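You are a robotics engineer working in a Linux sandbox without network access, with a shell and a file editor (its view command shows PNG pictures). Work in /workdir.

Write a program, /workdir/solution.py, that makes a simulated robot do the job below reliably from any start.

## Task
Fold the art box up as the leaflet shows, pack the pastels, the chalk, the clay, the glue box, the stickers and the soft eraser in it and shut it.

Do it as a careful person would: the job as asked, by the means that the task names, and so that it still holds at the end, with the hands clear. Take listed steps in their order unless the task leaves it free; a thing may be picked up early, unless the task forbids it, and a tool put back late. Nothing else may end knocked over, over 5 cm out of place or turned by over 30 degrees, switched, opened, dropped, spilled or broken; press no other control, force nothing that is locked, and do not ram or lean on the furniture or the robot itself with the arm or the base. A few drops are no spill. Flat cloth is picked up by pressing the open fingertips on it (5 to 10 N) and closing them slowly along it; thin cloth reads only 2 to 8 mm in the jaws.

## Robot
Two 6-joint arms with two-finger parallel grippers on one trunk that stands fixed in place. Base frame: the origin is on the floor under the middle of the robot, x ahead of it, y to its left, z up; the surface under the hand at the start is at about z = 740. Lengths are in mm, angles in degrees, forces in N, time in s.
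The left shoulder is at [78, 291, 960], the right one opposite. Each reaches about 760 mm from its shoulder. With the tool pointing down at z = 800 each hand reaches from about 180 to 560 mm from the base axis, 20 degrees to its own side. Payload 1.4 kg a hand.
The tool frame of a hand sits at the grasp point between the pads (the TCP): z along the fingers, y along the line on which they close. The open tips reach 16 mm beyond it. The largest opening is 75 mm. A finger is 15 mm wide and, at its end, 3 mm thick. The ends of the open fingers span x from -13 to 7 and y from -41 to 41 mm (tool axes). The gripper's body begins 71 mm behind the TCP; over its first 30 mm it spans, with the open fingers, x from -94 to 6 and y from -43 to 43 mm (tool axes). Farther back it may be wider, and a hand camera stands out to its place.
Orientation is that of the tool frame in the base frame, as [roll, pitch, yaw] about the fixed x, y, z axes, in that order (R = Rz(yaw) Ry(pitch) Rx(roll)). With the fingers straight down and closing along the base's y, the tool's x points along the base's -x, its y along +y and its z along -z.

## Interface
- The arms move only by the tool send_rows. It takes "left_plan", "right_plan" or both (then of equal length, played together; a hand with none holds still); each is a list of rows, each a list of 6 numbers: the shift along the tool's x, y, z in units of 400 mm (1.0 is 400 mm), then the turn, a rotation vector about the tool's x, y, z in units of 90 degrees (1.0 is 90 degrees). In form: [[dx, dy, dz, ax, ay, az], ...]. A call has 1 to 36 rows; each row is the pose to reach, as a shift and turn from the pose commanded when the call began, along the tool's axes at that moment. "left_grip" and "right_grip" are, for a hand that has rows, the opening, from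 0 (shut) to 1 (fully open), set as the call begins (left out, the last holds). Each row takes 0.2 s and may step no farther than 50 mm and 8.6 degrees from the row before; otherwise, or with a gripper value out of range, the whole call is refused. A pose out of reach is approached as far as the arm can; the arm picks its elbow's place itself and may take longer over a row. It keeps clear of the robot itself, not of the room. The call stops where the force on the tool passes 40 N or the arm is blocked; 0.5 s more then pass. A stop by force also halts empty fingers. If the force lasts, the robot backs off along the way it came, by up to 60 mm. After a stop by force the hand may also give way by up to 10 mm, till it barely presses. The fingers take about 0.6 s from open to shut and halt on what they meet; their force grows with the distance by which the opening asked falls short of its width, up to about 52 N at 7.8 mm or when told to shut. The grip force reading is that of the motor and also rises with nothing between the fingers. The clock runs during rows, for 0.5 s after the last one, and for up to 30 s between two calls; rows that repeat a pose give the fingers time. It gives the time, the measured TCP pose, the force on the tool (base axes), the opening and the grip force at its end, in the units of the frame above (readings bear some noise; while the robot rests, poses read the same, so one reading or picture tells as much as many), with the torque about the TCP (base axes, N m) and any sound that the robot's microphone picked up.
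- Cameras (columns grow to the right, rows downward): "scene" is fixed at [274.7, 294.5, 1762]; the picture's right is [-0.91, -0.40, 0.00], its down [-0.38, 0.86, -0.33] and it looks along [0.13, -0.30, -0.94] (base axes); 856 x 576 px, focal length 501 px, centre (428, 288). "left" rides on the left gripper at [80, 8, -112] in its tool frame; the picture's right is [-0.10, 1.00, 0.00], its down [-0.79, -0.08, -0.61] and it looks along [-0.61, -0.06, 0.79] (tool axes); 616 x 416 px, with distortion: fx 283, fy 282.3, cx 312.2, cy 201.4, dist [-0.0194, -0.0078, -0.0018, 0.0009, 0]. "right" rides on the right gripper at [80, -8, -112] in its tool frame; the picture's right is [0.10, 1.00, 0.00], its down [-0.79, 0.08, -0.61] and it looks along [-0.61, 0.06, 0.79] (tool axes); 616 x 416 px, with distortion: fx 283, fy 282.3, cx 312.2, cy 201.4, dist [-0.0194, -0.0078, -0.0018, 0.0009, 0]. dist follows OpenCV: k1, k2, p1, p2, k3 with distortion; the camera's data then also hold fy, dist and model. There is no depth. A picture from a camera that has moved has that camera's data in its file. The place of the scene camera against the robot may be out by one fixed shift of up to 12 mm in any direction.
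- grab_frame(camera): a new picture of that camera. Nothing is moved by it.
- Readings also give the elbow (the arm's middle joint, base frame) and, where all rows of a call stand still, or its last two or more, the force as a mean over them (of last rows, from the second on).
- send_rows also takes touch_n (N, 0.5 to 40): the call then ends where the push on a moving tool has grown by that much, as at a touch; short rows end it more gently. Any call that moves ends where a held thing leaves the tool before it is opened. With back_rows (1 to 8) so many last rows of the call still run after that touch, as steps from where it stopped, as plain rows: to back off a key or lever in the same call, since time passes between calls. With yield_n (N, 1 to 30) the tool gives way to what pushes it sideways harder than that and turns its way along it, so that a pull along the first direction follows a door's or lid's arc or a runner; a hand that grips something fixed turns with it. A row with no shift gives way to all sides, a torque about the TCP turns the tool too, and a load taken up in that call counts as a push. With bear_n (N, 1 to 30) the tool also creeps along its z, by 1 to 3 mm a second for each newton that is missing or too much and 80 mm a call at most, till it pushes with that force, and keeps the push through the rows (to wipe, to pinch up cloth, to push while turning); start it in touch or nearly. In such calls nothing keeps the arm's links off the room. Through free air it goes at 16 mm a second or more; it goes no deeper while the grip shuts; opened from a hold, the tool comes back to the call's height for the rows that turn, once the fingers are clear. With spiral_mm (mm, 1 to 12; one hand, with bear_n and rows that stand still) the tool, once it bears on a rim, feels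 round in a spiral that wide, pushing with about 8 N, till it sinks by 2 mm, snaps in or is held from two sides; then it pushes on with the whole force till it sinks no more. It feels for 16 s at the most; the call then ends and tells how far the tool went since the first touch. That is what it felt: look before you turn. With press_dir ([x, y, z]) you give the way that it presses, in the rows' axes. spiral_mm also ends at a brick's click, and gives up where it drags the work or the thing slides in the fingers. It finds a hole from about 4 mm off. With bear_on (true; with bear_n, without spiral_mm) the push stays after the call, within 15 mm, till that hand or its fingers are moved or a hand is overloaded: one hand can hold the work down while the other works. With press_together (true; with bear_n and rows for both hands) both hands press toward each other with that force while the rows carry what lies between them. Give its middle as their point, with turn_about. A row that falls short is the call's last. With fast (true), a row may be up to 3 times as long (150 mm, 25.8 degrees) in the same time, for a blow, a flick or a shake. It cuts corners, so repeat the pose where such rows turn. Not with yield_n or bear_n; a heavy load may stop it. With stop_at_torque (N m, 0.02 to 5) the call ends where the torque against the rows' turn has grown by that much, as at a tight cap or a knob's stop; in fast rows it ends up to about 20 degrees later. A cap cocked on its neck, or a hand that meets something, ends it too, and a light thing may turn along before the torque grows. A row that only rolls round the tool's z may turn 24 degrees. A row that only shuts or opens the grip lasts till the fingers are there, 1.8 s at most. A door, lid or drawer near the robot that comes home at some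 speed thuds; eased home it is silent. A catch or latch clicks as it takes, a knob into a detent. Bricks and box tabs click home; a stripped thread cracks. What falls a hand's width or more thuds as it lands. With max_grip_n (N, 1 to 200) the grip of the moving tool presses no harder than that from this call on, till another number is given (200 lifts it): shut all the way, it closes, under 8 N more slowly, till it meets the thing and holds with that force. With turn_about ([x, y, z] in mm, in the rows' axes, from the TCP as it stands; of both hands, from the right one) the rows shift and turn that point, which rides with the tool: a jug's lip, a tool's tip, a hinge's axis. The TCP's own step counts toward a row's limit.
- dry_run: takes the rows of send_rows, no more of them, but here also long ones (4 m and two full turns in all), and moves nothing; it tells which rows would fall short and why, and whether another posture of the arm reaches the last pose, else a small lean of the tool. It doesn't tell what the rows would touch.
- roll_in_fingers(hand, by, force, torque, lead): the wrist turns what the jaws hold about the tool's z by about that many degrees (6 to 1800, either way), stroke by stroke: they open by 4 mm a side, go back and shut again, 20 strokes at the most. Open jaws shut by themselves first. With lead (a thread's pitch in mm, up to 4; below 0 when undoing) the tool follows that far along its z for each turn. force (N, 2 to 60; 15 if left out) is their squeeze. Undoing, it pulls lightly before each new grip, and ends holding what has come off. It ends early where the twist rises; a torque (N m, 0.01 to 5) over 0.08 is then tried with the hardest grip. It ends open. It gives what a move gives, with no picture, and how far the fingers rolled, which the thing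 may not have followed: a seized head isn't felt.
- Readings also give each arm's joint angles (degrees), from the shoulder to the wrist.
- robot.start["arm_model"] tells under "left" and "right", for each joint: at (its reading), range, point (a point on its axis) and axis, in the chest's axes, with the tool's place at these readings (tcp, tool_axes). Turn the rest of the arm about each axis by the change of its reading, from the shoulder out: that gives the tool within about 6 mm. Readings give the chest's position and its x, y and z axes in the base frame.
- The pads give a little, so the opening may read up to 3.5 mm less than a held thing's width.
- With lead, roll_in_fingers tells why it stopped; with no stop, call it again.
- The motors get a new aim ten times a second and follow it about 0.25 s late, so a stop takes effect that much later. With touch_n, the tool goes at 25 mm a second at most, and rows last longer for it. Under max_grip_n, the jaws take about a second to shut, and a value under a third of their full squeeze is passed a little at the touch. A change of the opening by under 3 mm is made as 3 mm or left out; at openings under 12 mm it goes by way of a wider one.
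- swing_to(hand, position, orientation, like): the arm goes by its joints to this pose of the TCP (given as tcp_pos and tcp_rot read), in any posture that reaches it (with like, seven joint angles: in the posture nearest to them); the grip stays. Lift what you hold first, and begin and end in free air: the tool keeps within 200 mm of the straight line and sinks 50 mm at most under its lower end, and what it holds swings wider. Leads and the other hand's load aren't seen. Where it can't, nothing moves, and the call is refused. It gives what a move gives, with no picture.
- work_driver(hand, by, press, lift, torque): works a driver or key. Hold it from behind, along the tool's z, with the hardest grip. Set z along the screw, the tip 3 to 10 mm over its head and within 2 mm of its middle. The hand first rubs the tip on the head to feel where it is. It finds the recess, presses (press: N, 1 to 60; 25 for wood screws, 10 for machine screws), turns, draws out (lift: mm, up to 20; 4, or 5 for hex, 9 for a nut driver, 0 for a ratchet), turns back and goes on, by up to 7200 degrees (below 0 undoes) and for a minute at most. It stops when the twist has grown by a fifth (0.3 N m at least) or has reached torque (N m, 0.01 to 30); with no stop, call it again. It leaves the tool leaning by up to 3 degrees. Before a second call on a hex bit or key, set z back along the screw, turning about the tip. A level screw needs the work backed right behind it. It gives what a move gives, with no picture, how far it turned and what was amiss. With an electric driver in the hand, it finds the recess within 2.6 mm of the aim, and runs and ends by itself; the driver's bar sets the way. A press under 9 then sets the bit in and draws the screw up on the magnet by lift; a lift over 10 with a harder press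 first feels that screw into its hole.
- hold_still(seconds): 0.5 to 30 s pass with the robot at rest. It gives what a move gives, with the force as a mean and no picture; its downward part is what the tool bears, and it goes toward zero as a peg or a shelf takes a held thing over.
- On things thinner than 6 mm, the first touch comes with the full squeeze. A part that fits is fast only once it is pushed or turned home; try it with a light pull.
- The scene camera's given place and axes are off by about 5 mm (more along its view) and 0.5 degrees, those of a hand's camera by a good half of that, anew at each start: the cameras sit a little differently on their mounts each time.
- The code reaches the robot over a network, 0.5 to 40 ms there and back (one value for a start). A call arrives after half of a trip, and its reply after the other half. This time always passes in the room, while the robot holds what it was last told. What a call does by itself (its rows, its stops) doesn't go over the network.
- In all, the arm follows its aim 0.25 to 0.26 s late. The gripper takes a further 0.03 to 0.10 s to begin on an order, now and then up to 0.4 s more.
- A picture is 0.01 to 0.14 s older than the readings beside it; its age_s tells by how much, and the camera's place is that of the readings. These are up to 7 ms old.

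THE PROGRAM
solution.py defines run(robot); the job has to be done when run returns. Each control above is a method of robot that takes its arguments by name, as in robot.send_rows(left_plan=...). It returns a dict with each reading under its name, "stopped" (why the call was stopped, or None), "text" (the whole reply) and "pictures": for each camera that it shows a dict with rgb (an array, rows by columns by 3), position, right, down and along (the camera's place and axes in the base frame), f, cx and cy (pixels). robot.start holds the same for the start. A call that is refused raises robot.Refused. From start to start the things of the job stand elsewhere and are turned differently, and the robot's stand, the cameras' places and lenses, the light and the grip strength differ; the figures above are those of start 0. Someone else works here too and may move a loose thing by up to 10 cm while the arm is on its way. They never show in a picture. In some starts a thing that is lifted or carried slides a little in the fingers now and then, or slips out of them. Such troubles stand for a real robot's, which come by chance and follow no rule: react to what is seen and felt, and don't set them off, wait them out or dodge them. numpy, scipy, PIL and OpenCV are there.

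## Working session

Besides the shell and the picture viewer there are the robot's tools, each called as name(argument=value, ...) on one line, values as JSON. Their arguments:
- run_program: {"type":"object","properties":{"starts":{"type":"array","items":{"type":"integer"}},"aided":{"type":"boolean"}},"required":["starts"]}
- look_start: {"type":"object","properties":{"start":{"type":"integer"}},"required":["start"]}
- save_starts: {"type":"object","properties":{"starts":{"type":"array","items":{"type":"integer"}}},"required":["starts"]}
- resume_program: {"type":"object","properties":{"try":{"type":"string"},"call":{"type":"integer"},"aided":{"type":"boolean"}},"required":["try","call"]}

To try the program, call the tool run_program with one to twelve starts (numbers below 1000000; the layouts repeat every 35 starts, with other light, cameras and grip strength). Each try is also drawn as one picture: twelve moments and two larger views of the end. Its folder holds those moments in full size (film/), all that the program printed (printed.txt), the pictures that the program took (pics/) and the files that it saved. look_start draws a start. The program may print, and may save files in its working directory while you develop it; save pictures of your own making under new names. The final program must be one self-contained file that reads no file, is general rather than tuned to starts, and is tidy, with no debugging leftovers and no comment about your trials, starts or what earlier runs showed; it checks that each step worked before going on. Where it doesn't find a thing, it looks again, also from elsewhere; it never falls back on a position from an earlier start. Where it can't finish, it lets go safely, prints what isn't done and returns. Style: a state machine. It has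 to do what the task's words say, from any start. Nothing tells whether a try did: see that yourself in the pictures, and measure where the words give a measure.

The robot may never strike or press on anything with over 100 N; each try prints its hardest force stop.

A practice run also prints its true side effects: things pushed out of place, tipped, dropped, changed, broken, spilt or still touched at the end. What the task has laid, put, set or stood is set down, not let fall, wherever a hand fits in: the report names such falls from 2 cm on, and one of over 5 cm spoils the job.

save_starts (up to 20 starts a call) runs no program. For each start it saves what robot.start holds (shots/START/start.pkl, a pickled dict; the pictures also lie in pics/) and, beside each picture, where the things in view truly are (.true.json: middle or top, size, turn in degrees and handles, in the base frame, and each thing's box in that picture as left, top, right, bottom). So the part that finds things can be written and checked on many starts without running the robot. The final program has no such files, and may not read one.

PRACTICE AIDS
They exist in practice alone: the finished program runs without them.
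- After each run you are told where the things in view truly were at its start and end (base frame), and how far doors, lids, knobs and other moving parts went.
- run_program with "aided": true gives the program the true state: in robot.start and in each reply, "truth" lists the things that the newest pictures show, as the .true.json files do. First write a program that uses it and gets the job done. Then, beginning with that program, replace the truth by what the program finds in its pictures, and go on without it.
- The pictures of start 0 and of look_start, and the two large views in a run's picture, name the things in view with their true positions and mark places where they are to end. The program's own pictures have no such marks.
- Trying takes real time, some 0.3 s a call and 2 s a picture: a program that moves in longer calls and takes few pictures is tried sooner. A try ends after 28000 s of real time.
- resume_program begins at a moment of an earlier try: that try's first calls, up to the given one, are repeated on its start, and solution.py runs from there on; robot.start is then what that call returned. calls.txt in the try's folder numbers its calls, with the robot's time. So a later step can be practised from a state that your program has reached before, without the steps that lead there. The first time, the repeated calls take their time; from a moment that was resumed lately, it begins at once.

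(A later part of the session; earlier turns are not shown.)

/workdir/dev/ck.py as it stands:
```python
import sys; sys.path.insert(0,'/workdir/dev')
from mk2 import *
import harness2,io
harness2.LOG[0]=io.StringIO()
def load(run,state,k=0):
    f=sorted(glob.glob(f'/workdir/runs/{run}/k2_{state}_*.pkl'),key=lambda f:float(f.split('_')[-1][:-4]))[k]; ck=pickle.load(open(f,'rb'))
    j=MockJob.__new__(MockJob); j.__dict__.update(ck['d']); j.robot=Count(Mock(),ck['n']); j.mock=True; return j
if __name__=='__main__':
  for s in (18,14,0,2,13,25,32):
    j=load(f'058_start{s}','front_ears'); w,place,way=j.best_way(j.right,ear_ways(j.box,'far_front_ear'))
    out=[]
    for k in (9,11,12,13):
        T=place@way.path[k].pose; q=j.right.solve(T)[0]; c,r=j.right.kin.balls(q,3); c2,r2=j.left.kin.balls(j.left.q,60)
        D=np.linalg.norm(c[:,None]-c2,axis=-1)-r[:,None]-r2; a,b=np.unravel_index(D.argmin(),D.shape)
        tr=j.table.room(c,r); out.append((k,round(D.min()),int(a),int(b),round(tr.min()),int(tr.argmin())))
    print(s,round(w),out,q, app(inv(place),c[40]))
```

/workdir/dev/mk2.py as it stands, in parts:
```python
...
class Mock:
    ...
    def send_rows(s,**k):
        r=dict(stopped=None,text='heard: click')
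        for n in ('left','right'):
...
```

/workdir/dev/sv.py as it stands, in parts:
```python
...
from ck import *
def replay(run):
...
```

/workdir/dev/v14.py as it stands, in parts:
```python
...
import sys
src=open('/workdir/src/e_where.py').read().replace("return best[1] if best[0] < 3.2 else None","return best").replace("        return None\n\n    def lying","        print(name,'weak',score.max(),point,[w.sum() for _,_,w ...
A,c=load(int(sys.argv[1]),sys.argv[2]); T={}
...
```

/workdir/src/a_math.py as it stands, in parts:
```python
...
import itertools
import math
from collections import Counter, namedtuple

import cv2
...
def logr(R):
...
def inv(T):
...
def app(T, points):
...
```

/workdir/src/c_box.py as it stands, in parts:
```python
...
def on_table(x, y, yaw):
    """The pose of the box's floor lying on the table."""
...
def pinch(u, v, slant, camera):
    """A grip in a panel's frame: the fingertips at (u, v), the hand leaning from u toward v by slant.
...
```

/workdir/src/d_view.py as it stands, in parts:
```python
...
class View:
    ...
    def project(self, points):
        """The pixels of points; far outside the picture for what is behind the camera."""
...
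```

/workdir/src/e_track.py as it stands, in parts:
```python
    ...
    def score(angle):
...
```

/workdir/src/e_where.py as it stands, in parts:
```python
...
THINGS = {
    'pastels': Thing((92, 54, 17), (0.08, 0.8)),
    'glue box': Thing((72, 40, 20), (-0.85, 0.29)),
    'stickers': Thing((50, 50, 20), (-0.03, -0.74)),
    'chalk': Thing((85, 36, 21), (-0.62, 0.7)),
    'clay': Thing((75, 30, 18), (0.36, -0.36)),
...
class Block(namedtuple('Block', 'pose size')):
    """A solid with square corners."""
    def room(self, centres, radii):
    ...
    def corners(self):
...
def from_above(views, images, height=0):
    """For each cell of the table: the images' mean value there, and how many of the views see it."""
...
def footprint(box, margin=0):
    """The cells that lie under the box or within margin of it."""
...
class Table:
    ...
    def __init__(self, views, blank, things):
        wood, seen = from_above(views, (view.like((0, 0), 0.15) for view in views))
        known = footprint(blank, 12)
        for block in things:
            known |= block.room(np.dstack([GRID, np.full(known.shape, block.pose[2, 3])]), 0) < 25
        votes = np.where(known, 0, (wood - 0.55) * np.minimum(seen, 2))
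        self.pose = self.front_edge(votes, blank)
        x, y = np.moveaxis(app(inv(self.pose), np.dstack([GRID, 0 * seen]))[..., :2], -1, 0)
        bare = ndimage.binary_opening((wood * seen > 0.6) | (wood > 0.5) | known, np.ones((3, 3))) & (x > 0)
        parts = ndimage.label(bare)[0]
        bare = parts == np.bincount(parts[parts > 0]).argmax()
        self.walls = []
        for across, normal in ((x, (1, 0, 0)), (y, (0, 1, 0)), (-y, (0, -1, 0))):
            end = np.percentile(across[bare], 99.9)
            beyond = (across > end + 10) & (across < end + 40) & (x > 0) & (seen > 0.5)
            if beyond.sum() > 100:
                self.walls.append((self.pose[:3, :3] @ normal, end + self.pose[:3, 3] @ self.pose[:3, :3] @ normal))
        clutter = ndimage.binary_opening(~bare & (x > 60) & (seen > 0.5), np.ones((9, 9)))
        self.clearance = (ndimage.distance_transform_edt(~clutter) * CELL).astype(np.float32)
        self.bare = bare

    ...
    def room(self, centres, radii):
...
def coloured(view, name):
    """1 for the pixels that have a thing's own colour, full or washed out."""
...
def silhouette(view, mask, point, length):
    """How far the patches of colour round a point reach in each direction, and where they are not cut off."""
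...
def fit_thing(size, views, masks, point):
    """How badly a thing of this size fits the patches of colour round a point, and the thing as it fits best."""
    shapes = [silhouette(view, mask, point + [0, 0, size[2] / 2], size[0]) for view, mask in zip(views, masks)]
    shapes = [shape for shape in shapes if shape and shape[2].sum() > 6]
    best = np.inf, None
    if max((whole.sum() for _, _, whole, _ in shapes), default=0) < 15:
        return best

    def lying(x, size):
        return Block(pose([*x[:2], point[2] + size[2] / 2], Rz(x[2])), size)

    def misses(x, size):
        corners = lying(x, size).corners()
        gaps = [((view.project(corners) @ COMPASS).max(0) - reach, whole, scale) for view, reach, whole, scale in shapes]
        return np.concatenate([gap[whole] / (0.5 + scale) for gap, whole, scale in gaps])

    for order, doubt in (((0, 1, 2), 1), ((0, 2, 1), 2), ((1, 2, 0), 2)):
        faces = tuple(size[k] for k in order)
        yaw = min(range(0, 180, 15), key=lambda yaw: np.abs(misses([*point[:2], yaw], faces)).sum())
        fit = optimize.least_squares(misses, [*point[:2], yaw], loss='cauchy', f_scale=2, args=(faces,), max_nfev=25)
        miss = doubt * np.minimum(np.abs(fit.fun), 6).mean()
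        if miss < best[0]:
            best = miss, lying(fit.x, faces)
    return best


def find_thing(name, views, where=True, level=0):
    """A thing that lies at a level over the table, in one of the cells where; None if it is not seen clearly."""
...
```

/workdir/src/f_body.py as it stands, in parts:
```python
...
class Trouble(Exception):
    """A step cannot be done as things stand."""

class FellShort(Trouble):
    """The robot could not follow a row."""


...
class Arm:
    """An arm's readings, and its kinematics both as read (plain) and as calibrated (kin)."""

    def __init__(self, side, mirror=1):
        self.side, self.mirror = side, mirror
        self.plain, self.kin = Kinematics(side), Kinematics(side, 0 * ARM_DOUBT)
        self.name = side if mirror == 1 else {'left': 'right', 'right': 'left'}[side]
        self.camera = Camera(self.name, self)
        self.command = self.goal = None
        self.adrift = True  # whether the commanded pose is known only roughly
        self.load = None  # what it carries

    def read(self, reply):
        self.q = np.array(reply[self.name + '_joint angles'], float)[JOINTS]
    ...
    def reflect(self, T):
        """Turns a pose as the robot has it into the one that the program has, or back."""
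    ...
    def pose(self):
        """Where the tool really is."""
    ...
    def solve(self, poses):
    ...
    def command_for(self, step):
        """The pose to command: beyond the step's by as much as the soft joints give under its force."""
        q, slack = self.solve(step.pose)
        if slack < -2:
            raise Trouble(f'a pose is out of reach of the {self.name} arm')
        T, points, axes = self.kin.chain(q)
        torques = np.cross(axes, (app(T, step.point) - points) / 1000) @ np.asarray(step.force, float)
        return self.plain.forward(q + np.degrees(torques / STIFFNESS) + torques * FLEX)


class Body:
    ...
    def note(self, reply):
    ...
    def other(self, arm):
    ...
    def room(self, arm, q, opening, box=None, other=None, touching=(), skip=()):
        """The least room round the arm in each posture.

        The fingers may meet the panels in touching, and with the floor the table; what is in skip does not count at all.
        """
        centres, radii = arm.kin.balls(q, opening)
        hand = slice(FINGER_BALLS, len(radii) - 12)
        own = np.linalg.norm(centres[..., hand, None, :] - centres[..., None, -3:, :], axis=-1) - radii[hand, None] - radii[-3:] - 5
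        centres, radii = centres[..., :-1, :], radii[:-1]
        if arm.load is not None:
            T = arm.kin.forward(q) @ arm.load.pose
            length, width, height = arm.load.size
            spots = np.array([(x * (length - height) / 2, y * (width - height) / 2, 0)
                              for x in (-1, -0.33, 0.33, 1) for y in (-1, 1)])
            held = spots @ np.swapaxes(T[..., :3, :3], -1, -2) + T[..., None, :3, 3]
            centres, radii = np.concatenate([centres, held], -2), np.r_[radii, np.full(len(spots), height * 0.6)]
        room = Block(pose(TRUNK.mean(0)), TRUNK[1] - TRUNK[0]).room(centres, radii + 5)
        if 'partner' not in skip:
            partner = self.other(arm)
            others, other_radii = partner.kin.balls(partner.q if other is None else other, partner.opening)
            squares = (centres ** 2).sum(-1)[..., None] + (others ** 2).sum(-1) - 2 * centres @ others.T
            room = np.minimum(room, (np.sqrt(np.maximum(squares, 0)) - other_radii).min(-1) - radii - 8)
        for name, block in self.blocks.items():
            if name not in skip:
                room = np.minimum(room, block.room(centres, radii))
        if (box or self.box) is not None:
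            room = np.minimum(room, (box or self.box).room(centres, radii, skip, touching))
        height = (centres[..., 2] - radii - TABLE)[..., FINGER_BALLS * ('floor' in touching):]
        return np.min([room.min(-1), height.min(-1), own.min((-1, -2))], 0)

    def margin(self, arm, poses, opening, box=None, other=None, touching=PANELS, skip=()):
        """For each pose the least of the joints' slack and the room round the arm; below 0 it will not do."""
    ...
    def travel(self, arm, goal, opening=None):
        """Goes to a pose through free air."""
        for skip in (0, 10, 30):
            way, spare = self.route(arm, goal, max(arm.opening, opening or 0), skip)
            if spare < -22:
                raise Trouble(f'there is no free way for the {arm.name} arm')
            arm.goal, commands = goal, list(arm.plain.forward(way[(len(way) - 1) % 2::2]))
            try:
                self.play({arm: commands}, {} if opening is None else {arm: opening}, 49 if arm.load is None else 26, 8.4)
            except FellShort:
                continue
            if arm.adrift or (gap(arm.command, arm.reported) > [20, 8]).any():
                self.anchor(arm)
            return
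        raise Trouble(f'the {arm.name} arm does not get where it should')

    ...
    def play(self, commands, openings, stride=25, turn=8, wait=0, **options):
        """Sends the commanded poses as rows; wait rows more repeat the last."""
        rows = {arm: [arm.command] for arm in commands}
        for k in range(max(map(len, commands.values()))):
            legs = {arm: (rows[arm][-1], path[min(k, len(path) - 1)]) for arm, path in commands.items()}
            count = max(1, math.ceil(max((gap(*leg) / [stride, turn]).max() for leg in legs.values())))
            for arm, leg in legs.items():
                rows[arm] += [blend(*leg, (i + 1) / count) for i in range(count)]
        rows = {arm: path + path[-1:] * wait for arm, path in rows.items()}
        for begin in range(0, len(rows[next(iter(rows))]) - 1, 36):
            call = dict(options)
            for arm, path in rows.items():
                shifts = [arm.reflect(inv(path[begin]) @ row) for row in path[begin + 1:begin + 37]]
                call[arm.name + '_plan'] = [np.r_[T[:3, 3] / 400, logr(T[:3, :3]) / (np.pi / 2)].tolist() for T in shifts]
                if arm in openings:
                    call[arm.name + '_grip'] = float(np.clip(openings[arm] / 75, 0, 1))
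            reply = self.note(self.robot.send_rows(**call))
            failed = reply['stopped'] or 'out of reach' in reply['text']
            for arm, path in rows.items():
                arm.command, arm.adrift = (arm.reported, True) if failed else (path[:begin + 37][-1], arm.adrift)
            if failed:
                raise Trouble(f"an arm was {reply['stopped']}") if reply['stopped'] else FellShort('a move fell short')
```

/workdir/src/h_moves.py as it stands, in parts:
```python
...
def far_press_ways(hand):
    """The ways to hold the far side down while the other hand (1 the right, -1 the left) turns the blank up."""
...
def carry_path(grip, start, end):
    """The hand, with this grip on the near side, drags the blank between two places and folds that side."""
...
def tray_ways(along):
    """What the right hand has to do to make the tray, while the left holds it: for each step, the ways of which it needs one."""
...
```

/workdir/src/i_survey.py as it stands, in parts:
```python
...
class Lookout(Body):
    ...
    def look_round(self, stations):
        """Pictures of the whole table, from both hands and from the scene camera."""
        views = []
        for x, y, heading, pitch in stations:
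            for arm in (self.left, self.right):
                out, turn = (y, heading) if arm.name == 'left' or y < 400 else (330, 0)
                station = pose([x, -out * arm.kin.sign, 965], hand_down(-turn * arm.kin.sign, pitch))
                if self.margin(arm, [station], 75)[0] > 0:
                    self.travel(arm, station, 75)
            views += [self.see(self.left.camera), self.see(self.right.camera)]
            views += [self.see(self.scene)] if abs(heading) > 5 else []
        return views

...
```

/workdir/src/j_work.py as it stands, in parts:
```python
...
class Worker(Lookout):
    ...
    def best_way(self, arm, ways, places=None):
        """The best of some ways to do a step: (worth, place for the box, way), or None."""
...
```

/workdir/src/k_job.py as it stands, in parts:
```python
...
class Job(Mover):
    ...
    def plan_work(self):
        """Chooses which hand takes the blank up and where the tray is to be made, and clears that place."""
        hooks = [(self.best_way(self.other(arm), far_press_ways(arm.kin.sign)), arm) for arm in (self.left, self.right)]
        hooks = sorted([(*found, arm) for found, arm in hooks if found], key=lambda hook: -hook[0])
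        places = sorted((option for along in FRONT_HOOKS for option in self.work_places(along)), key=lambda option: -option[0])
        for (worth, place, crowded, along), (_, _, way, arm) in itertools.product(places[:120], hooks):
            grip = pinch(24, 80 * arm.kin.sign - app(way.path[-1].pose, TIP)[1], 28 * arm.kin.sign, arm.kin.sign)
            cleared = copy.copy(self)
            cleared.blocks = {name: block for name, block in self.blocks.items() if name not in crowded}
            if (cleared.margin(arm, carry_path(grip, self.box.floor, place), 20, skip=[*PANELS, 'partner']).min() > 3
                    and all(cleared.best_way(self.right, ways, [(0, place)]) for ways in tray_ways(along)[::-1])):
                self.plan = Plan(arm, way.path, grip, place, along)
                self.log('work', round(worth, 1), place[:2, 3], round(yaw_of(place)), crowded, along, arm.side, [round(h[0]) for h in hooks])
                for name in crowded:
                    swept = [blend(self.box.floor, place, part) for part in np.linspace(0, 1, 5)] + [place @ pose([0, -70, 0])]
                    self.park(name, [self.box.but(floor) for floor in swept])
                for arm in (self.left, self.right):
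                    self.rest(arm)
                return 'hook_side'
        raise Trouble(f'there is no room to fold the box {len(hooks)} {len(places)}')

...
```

View /tmp/a.png

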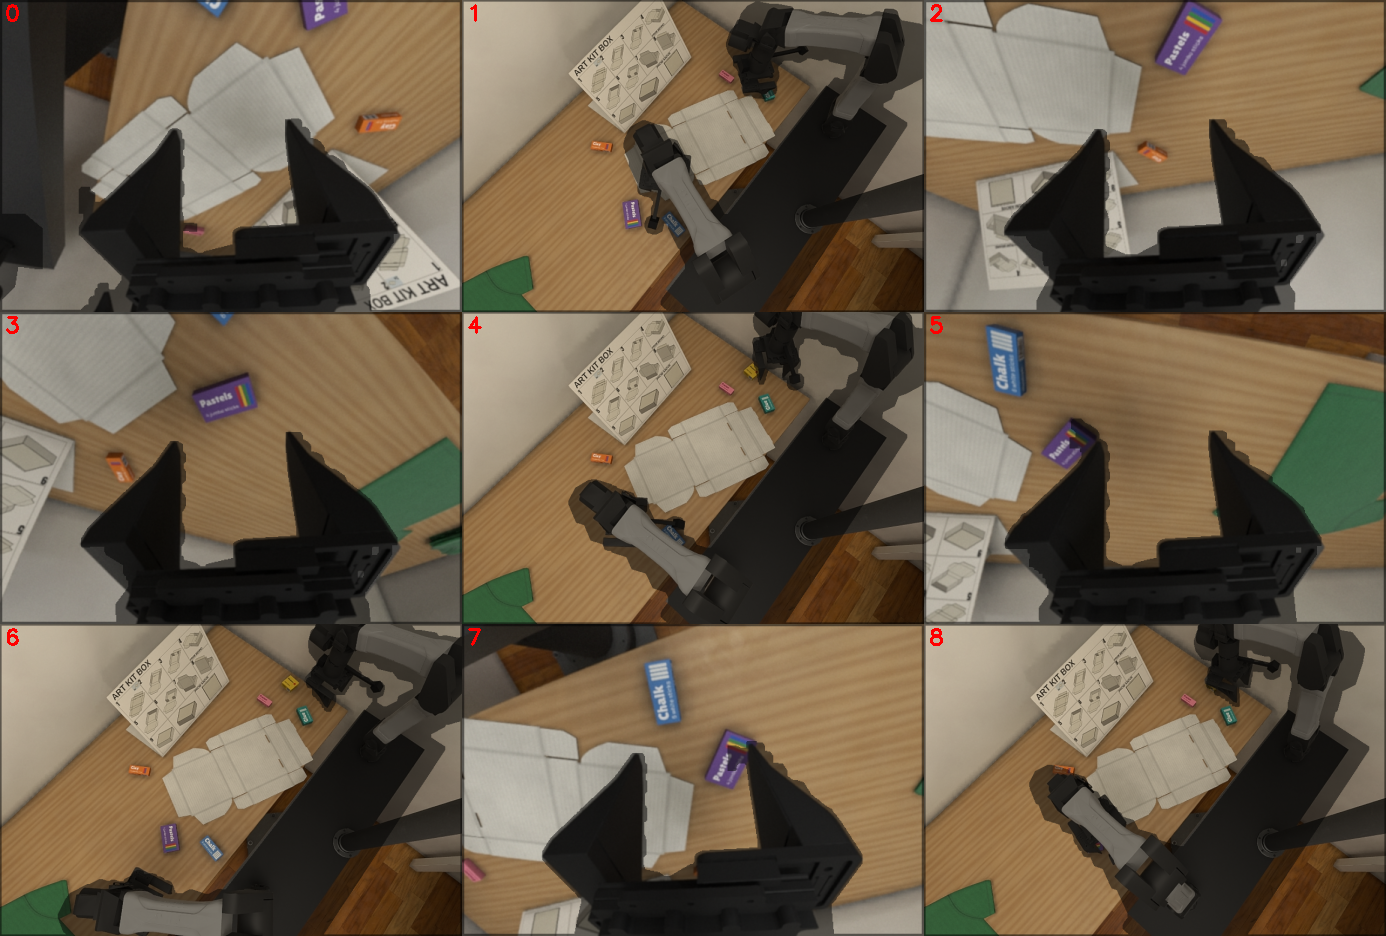

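```bash
cd /workdir/dev; cat > /tmp/a.py <<'E'
import sys; sys.path.insert(0,'/workdir/dev')
from sv import *
V,b,arms=replay('058_start6')
name='pastels'; size=THINGS[name].size; masks=[coloured(v,name) for v in V]; p=np.array([409,345,740.])
print(fit_thing(size,V,masks,p))
blk=Block(pose([409,345,748.5],Rz(141)),size); ims=[]
for k,(v,m) in enumerate(zip(V,masks)):
    s=silhouette(v,m,p+[0,0,8],92)
    if s:
        g=((v.project(blk.corners())@COMPASS).max(0)-s[1])[s[2]]/(.5+s[3]); print(k,v.camera.name,s[2].sum(),round(s[3],2),np.abs(g).mean().round(1) if len(g) else '',np.median(v.hue[m>0],0))
        u=v.project(p).astype(int); im=np.ascontiguousarray(v.raw['pic']['rgb'][:,:,::-1]); im[v.free<.5]//=2
        cs,_=cv2.findContours(m,cv2.RETR_LIST,cv2.CHAIN_APPROX_NONE); cv2.drawContours(im,cs,-1,(0,255,0),1)
        for c in v.project(blk.corners()): cv2.circle(im,tuple(c.astype(int)),1,(0,0,255),-1)
        ims.append(cv2.resize(cv2.getRectSubPix(im,(150,150),tuple(map(float,u))),(300,300)))
while len(ims)%5: ims.append(ims[0]*0)
cv2.imwrite('/tmp/a.png',np.vstack([np.hstack(ims[i:i+5]) for i in range(0,len(ims),5)]))
share=from_above(V,masks,8)[0]; score=(cv2.GaussianBlur(share,(0,0),3)-cv2.GaussianBlur(share,(0,0),45/4)-3*cv2.dilate(np.maximum(cv2.blur(share,(30,30))-0.45,0),np.ones((41,41))))
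print(score.max(),GRID.reshape(-1,2)[score.argmax()])
E
python3 /tmp/a.py
```

```text
(np.float64(0.8946842178380345), Block(pose=array([[ -0.8,  -0.6,   0. , 409.5],
       [  0.6,  -0.8,   0. , 345.4],
       [  0. ,   0. ,   1. , 748.5],
       [  0. ,   0. ,   0. ,   1. ]]), size=(92, 54, 17)))
0 left 8 0.82 0.4 [0.1 0.9]
2 scene 24 0.51 0.8 [0.  0.8]
3 left 16 0.82 0.9 [0.1 0.9]
5 left 24 0.79 1.2 [0.1 0.8]
8 left 6 0.68 1.1 [0.1 0.8]
10 scene 24 0.51 0.9 [0.  0.8]
11 left 16 0.77 0.9 [0.1 0.8]
15 right 10 0.71 1.1 [0.1 0.8]
18 right 3 0.35 2.4 [0.3 0.5]
0.5538201 [436. 340.]
```

View /tmp/a.png

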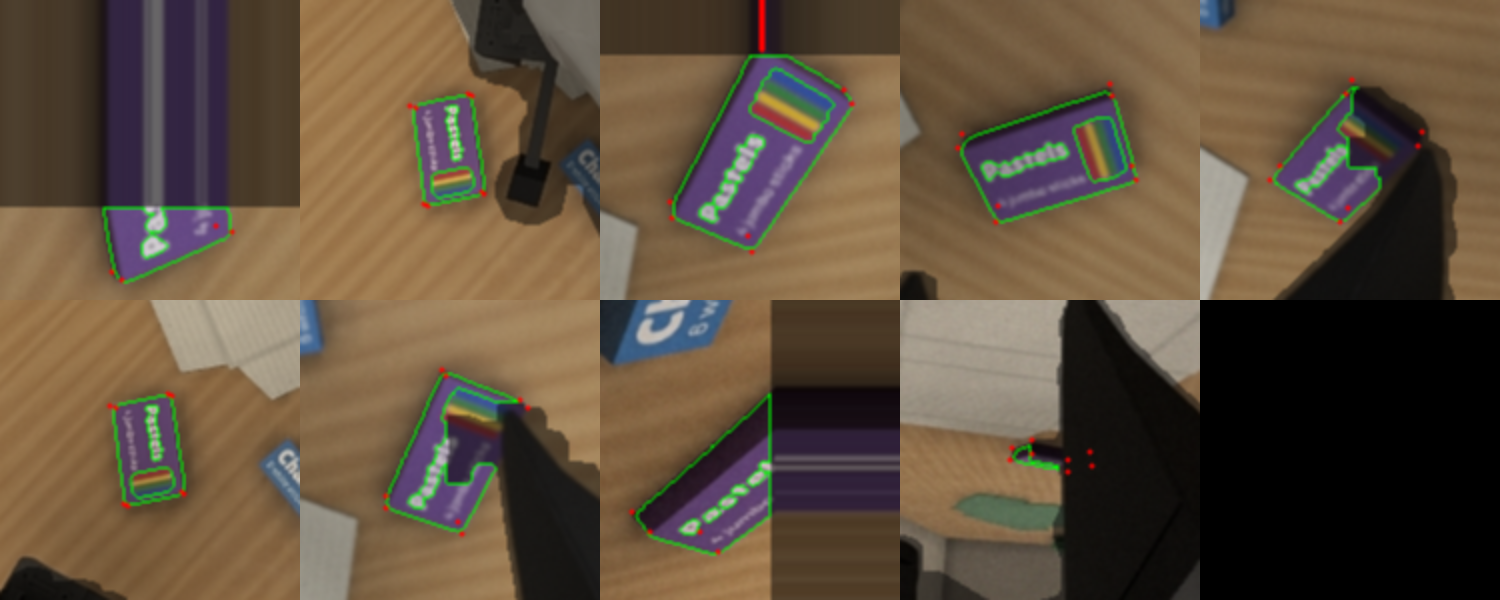

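```bash
cd /workdir; python3 - <<'E'
def sub(p,a,b,n=1):
    s=open(p).read(); assert s.count(a)>=1,(p,a); open(p,'w').write(s.replace(a,b) if n==0 else s.replace(a,b,n))
sub('src/e_where.py','''    for order, doubt in (((0, 1, 2), 1)''','''    middle = optimize.least_squares(lambda x: misses([*x, 0], (size[1],) * 2 + size[2:]), point[:2], loss='soft_l1', max_nfev=8).x
    for order, doubt in (((0, 1, 2), 1)''')
sub('src/e_where.py',"np.abs(misses([*point[:2], yaw], faces)).sum())","np.abs(misses([*middle, yaw], faces)).sum())")
sub('src/e_where.py',"optimize.least_squares(misses, [*point[:2], yaw],","optimize.least_squares(misses, [*middle, yaw],")
sub('src/e_where.py',"(seen > 0.5), np.ones((9, 9)))","(seen > 0.5), np.ones((17, 17)))")
sub('src/i_survey.py','''                    self.travel(arm, station, 75)
''','''                    with contextlib.suppress(NoWay):
                        self.travel(arm, station, 75)
''')
sub('src/f_body.py','''class FellShort(Trouble):
    """The robot could not follow a row."""
''','''class NoWay(Trouble):
    """An arm cannot get where it should; it has run into nothing."""
''')
sub('src/f_body.py',"raise Trouble(f'there is no free way","raise NoWay(f'there is no free way")
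sub('src/f_body.py',"raise Trouble(f'the {arm.name} arm does not get","raise NoWay(f'the {arm.name} arm does not get")
sub('src/f_body.py',"raise Trouble(f'a pose is out of reach","raise NoWay(f'a pose is out of reach",0)
sub('src/f_body.py',"except FellShort:","except NoWay:")
s=open('src/f_body.py').read()
a=s.index("        rows = {arm: path + path[-1:] * wait")
s=s[:a]+'''        rows = {arm: path[1:] + path[-1:] * wait for arm, path in rows.items()}
        while any(rows.values()):
            call, done = dict(options), 36
            for arm, path in rows.items():
                shifts = [arm.reflect(inv(arm.command) @ row) for row in path[:done]]
                call[arm.name + '_plan'] = [np.r_[T[:3, 3] / 400, logr(T[:3, :3]) / (np.pi / 2)].tolist() for T in shifts]
                if arm in openings:
                    call[arm.name + '_grip'] = float(np.clip(openings[arm] / 75, 0, 1))
                arm.holding = openings.get(arm, 0) == 0 and (arm.holding or openings.get(arm) == 0) and arm.opening > 0.7
            reply = self.note(self.robot.send_rows(**call))
            stop = reply['stopped'] or ''
            failed = stop or 'out of reach' in reply['text']
            for arm, path in rows.items():
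                arm.command, arm.adrift = (arm.reported, True) if failed else (path[:done][-1], arm.adrift)
            if 'left the tool' in stop and not any(arm.holding and arm.name in stop for arm in rows):
                done = int(re.search(r'row (\\d+)', stop + ' row 1')[1])  # the fingers only lost touch with something
                return self.play({arm: path[min(done, len(path) - 1):] for arm, path in rows.items()}, openings, stride, turn, **options)
            if failed:
                raise Trouble(f'an arm was {stop}') if stop else NoWay('a move fell short')
            rows = {arm: path[done:] for arm, path in rows.items()}
'''
s=s.replace("        self.load = None  # what it carries\n","        self.holding = False  # whether the jaws are shut on something\n        self.load = None  # the thing that it carries\n")
s=s.replace('''.room(centres, radii + 5)''','''.room(centres, radii + 12)''')
s=s.replace('''            room = np.minimum(room, (np.sqrt(np.maximum(squares, 0)) - other_radii).min(-1) - radii - 8)''','''            room = np.minimum(room, (np.sqrt(np.maximum(squares, 0)) - 1.25 * other_radii).min(-1) - 1.25 * radii - 4)''')
open('src/f_body.py','w').write(s)
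sub('src/a_math.py',"import math\n","import math\nimport re\n")
sub('dev/ck.py',"j.mock=True; return j","j.mock=True\n    for a in (j.left,j.right): a.__dict__.setdefault('holding',False)\n    return j")
sub('src/f_body.py','''    """An arm's readings, and its kinematics both as read (plain) and as calibrated (kin)."""
''','''    """An arm's readings, and its kinematics both as read (plain) and as calibrated (kin)."""
    adrift = True  # whether the commanded pose is known only roughly
    holding = False  # whether the jaws are shut on something
    load = None  # the thing that it carries
''')
sub('src/f_body.py','''        self.adrift = True  # whether the commanded pose is known only roughly
        self.holding = False  # whether the jaws are shut on something
        self.load = None  # the thing that it carries
''','')
E
cd dev; cat > /tmp/a.py <<'E'
import sys; sys.path.insert(0,'/workdir/dev')
from sv import *
V,b,arms=replay('058_start6')
f={n:find_thing(n,V,~footprint(b)) for n in THINGS}; print({n:v and v.pose[:2,3].round() for n,v in f.items()})
j=load('058_start2','hook_side'); j.blocks={}
W={1:far_press_ways(1),-1:far_press_ways(-1)}
def hook(P,arm):
    h=j.other(arm); r=j.best_way(h,W[arm.kin.sign],[(0,P)])
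    if not r: return '  .'
    way=r[2]; grip=pinch(24,80*arm.kin.sign-app(way.path[-1].pose,TIP)[1],28*arm.kin.sign,arm.kin.sign)
    m=j.margin(arm,carry_path(grip,P,P),20,skip=[*PANELS,'partner']).min()
    return f'{r[0]:3.0f}' if m>3 else '  c'
for yaw in (0,-10,-20,-30,-40):
    print('yaw',yaw)
    for x in (385,415,445,475):
        row=''
        for y in (-200,-160,-120,-80,-40,0,40):
            P=on_table(x,y,yaw); j.box=Box(P)
            tray=[j.best_way(j.right,w,[(0,P)]) for w in tray_ways(0)]
            row+=f"|{'T' if all(tray) and j.left.solve(P@FLOOR_PRESS[0].pose)[1]>0 else ' '}{hook(P,j.left)}{hook(P,j.right)}"
        print(x,row)
E
time python3 /tmp/a.py
```

```text
{'pastels': array([409., 345.]), 'glue box': array([ 328., -343.]), 'stickers': array([ 458., -425.]), 'chalk': array([275., 279.]), 'clay': array([665., 237.]), 'soft eraser': array([ 491., -295.])}
yaw 0
385 |T  .  c|T  .  c|T  c  c|   c  c|   c  c|   c  c|   c  c
415 |   . -4|   . -0|   6  4|   7  6|   7  6|   7  7|   6  7
445 |   . -5|   . -0|   c  4|   6  5|   6  6|   6  6|   6  6
475 |   .-10|   . -6|   c -3|   c  0|   6  5|   5  5|   5  6
yaw -10
385 |   .  c|   c  c|T  c  c|T  c  c|T  c  c|T  c  c|   c  c
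415 |   .-10|   c -4|   c  2|   7  5|   7  6|   7  6|   7  6
445 |   .  .|   c-10|   c -5|   c -1|   7  5|   7  5|   7  3
475 |   .  .|   .  .|   c  .|   c -6|   c -5|   6 -4|   6 -5
yaw -20
385 |T  c-12|T  c  c|T  7  c|T  7  c|T  7  c|T  7  c|T  7  c
415 |   c  .|T  c  .|T  c -5|T  c -5|T  7 -5|T  7 -2|   7  0
445 |   .  .|   c  .|   c  .|   c  .|   c  .|   c  .|   7  .
475 |   .  .|   c  .|   c  .|   c  .|   c  .|   c  .|   c  .
yaw -30
385 |   c  .|   c  .|   c  .|   c  .|   7  .|   7  .|   7  .
415 |T  c  .|T  c  .|T  c  .|T  c  .|T  c  .|T  c  .|   7  .
445 |   c  .|T  c  .|T  c  .|T  c  .|T  c  .|T  c  .|   c  .
475 |   c  .|   c  .|   c  .|   c  .|   c  .|   c  .|   c  .
yaw -40
385 |   c  .|   c  .|   c  .|   c  .|   c  .|   c  .|   c  .
415 |   c  .|   c  .|   c  .|   c  .|   c  .|   c  .|   c  .
445 |   c  .|   c  .|   c  .|T  c  .|   c  .|   c  .|   c  .
475 |   c  .|   c  .|   c  .|   c  .|   c  .|   c  .|   c  .
real	1m50.661s
user	1m51.012s
sys	0m1.971s
```

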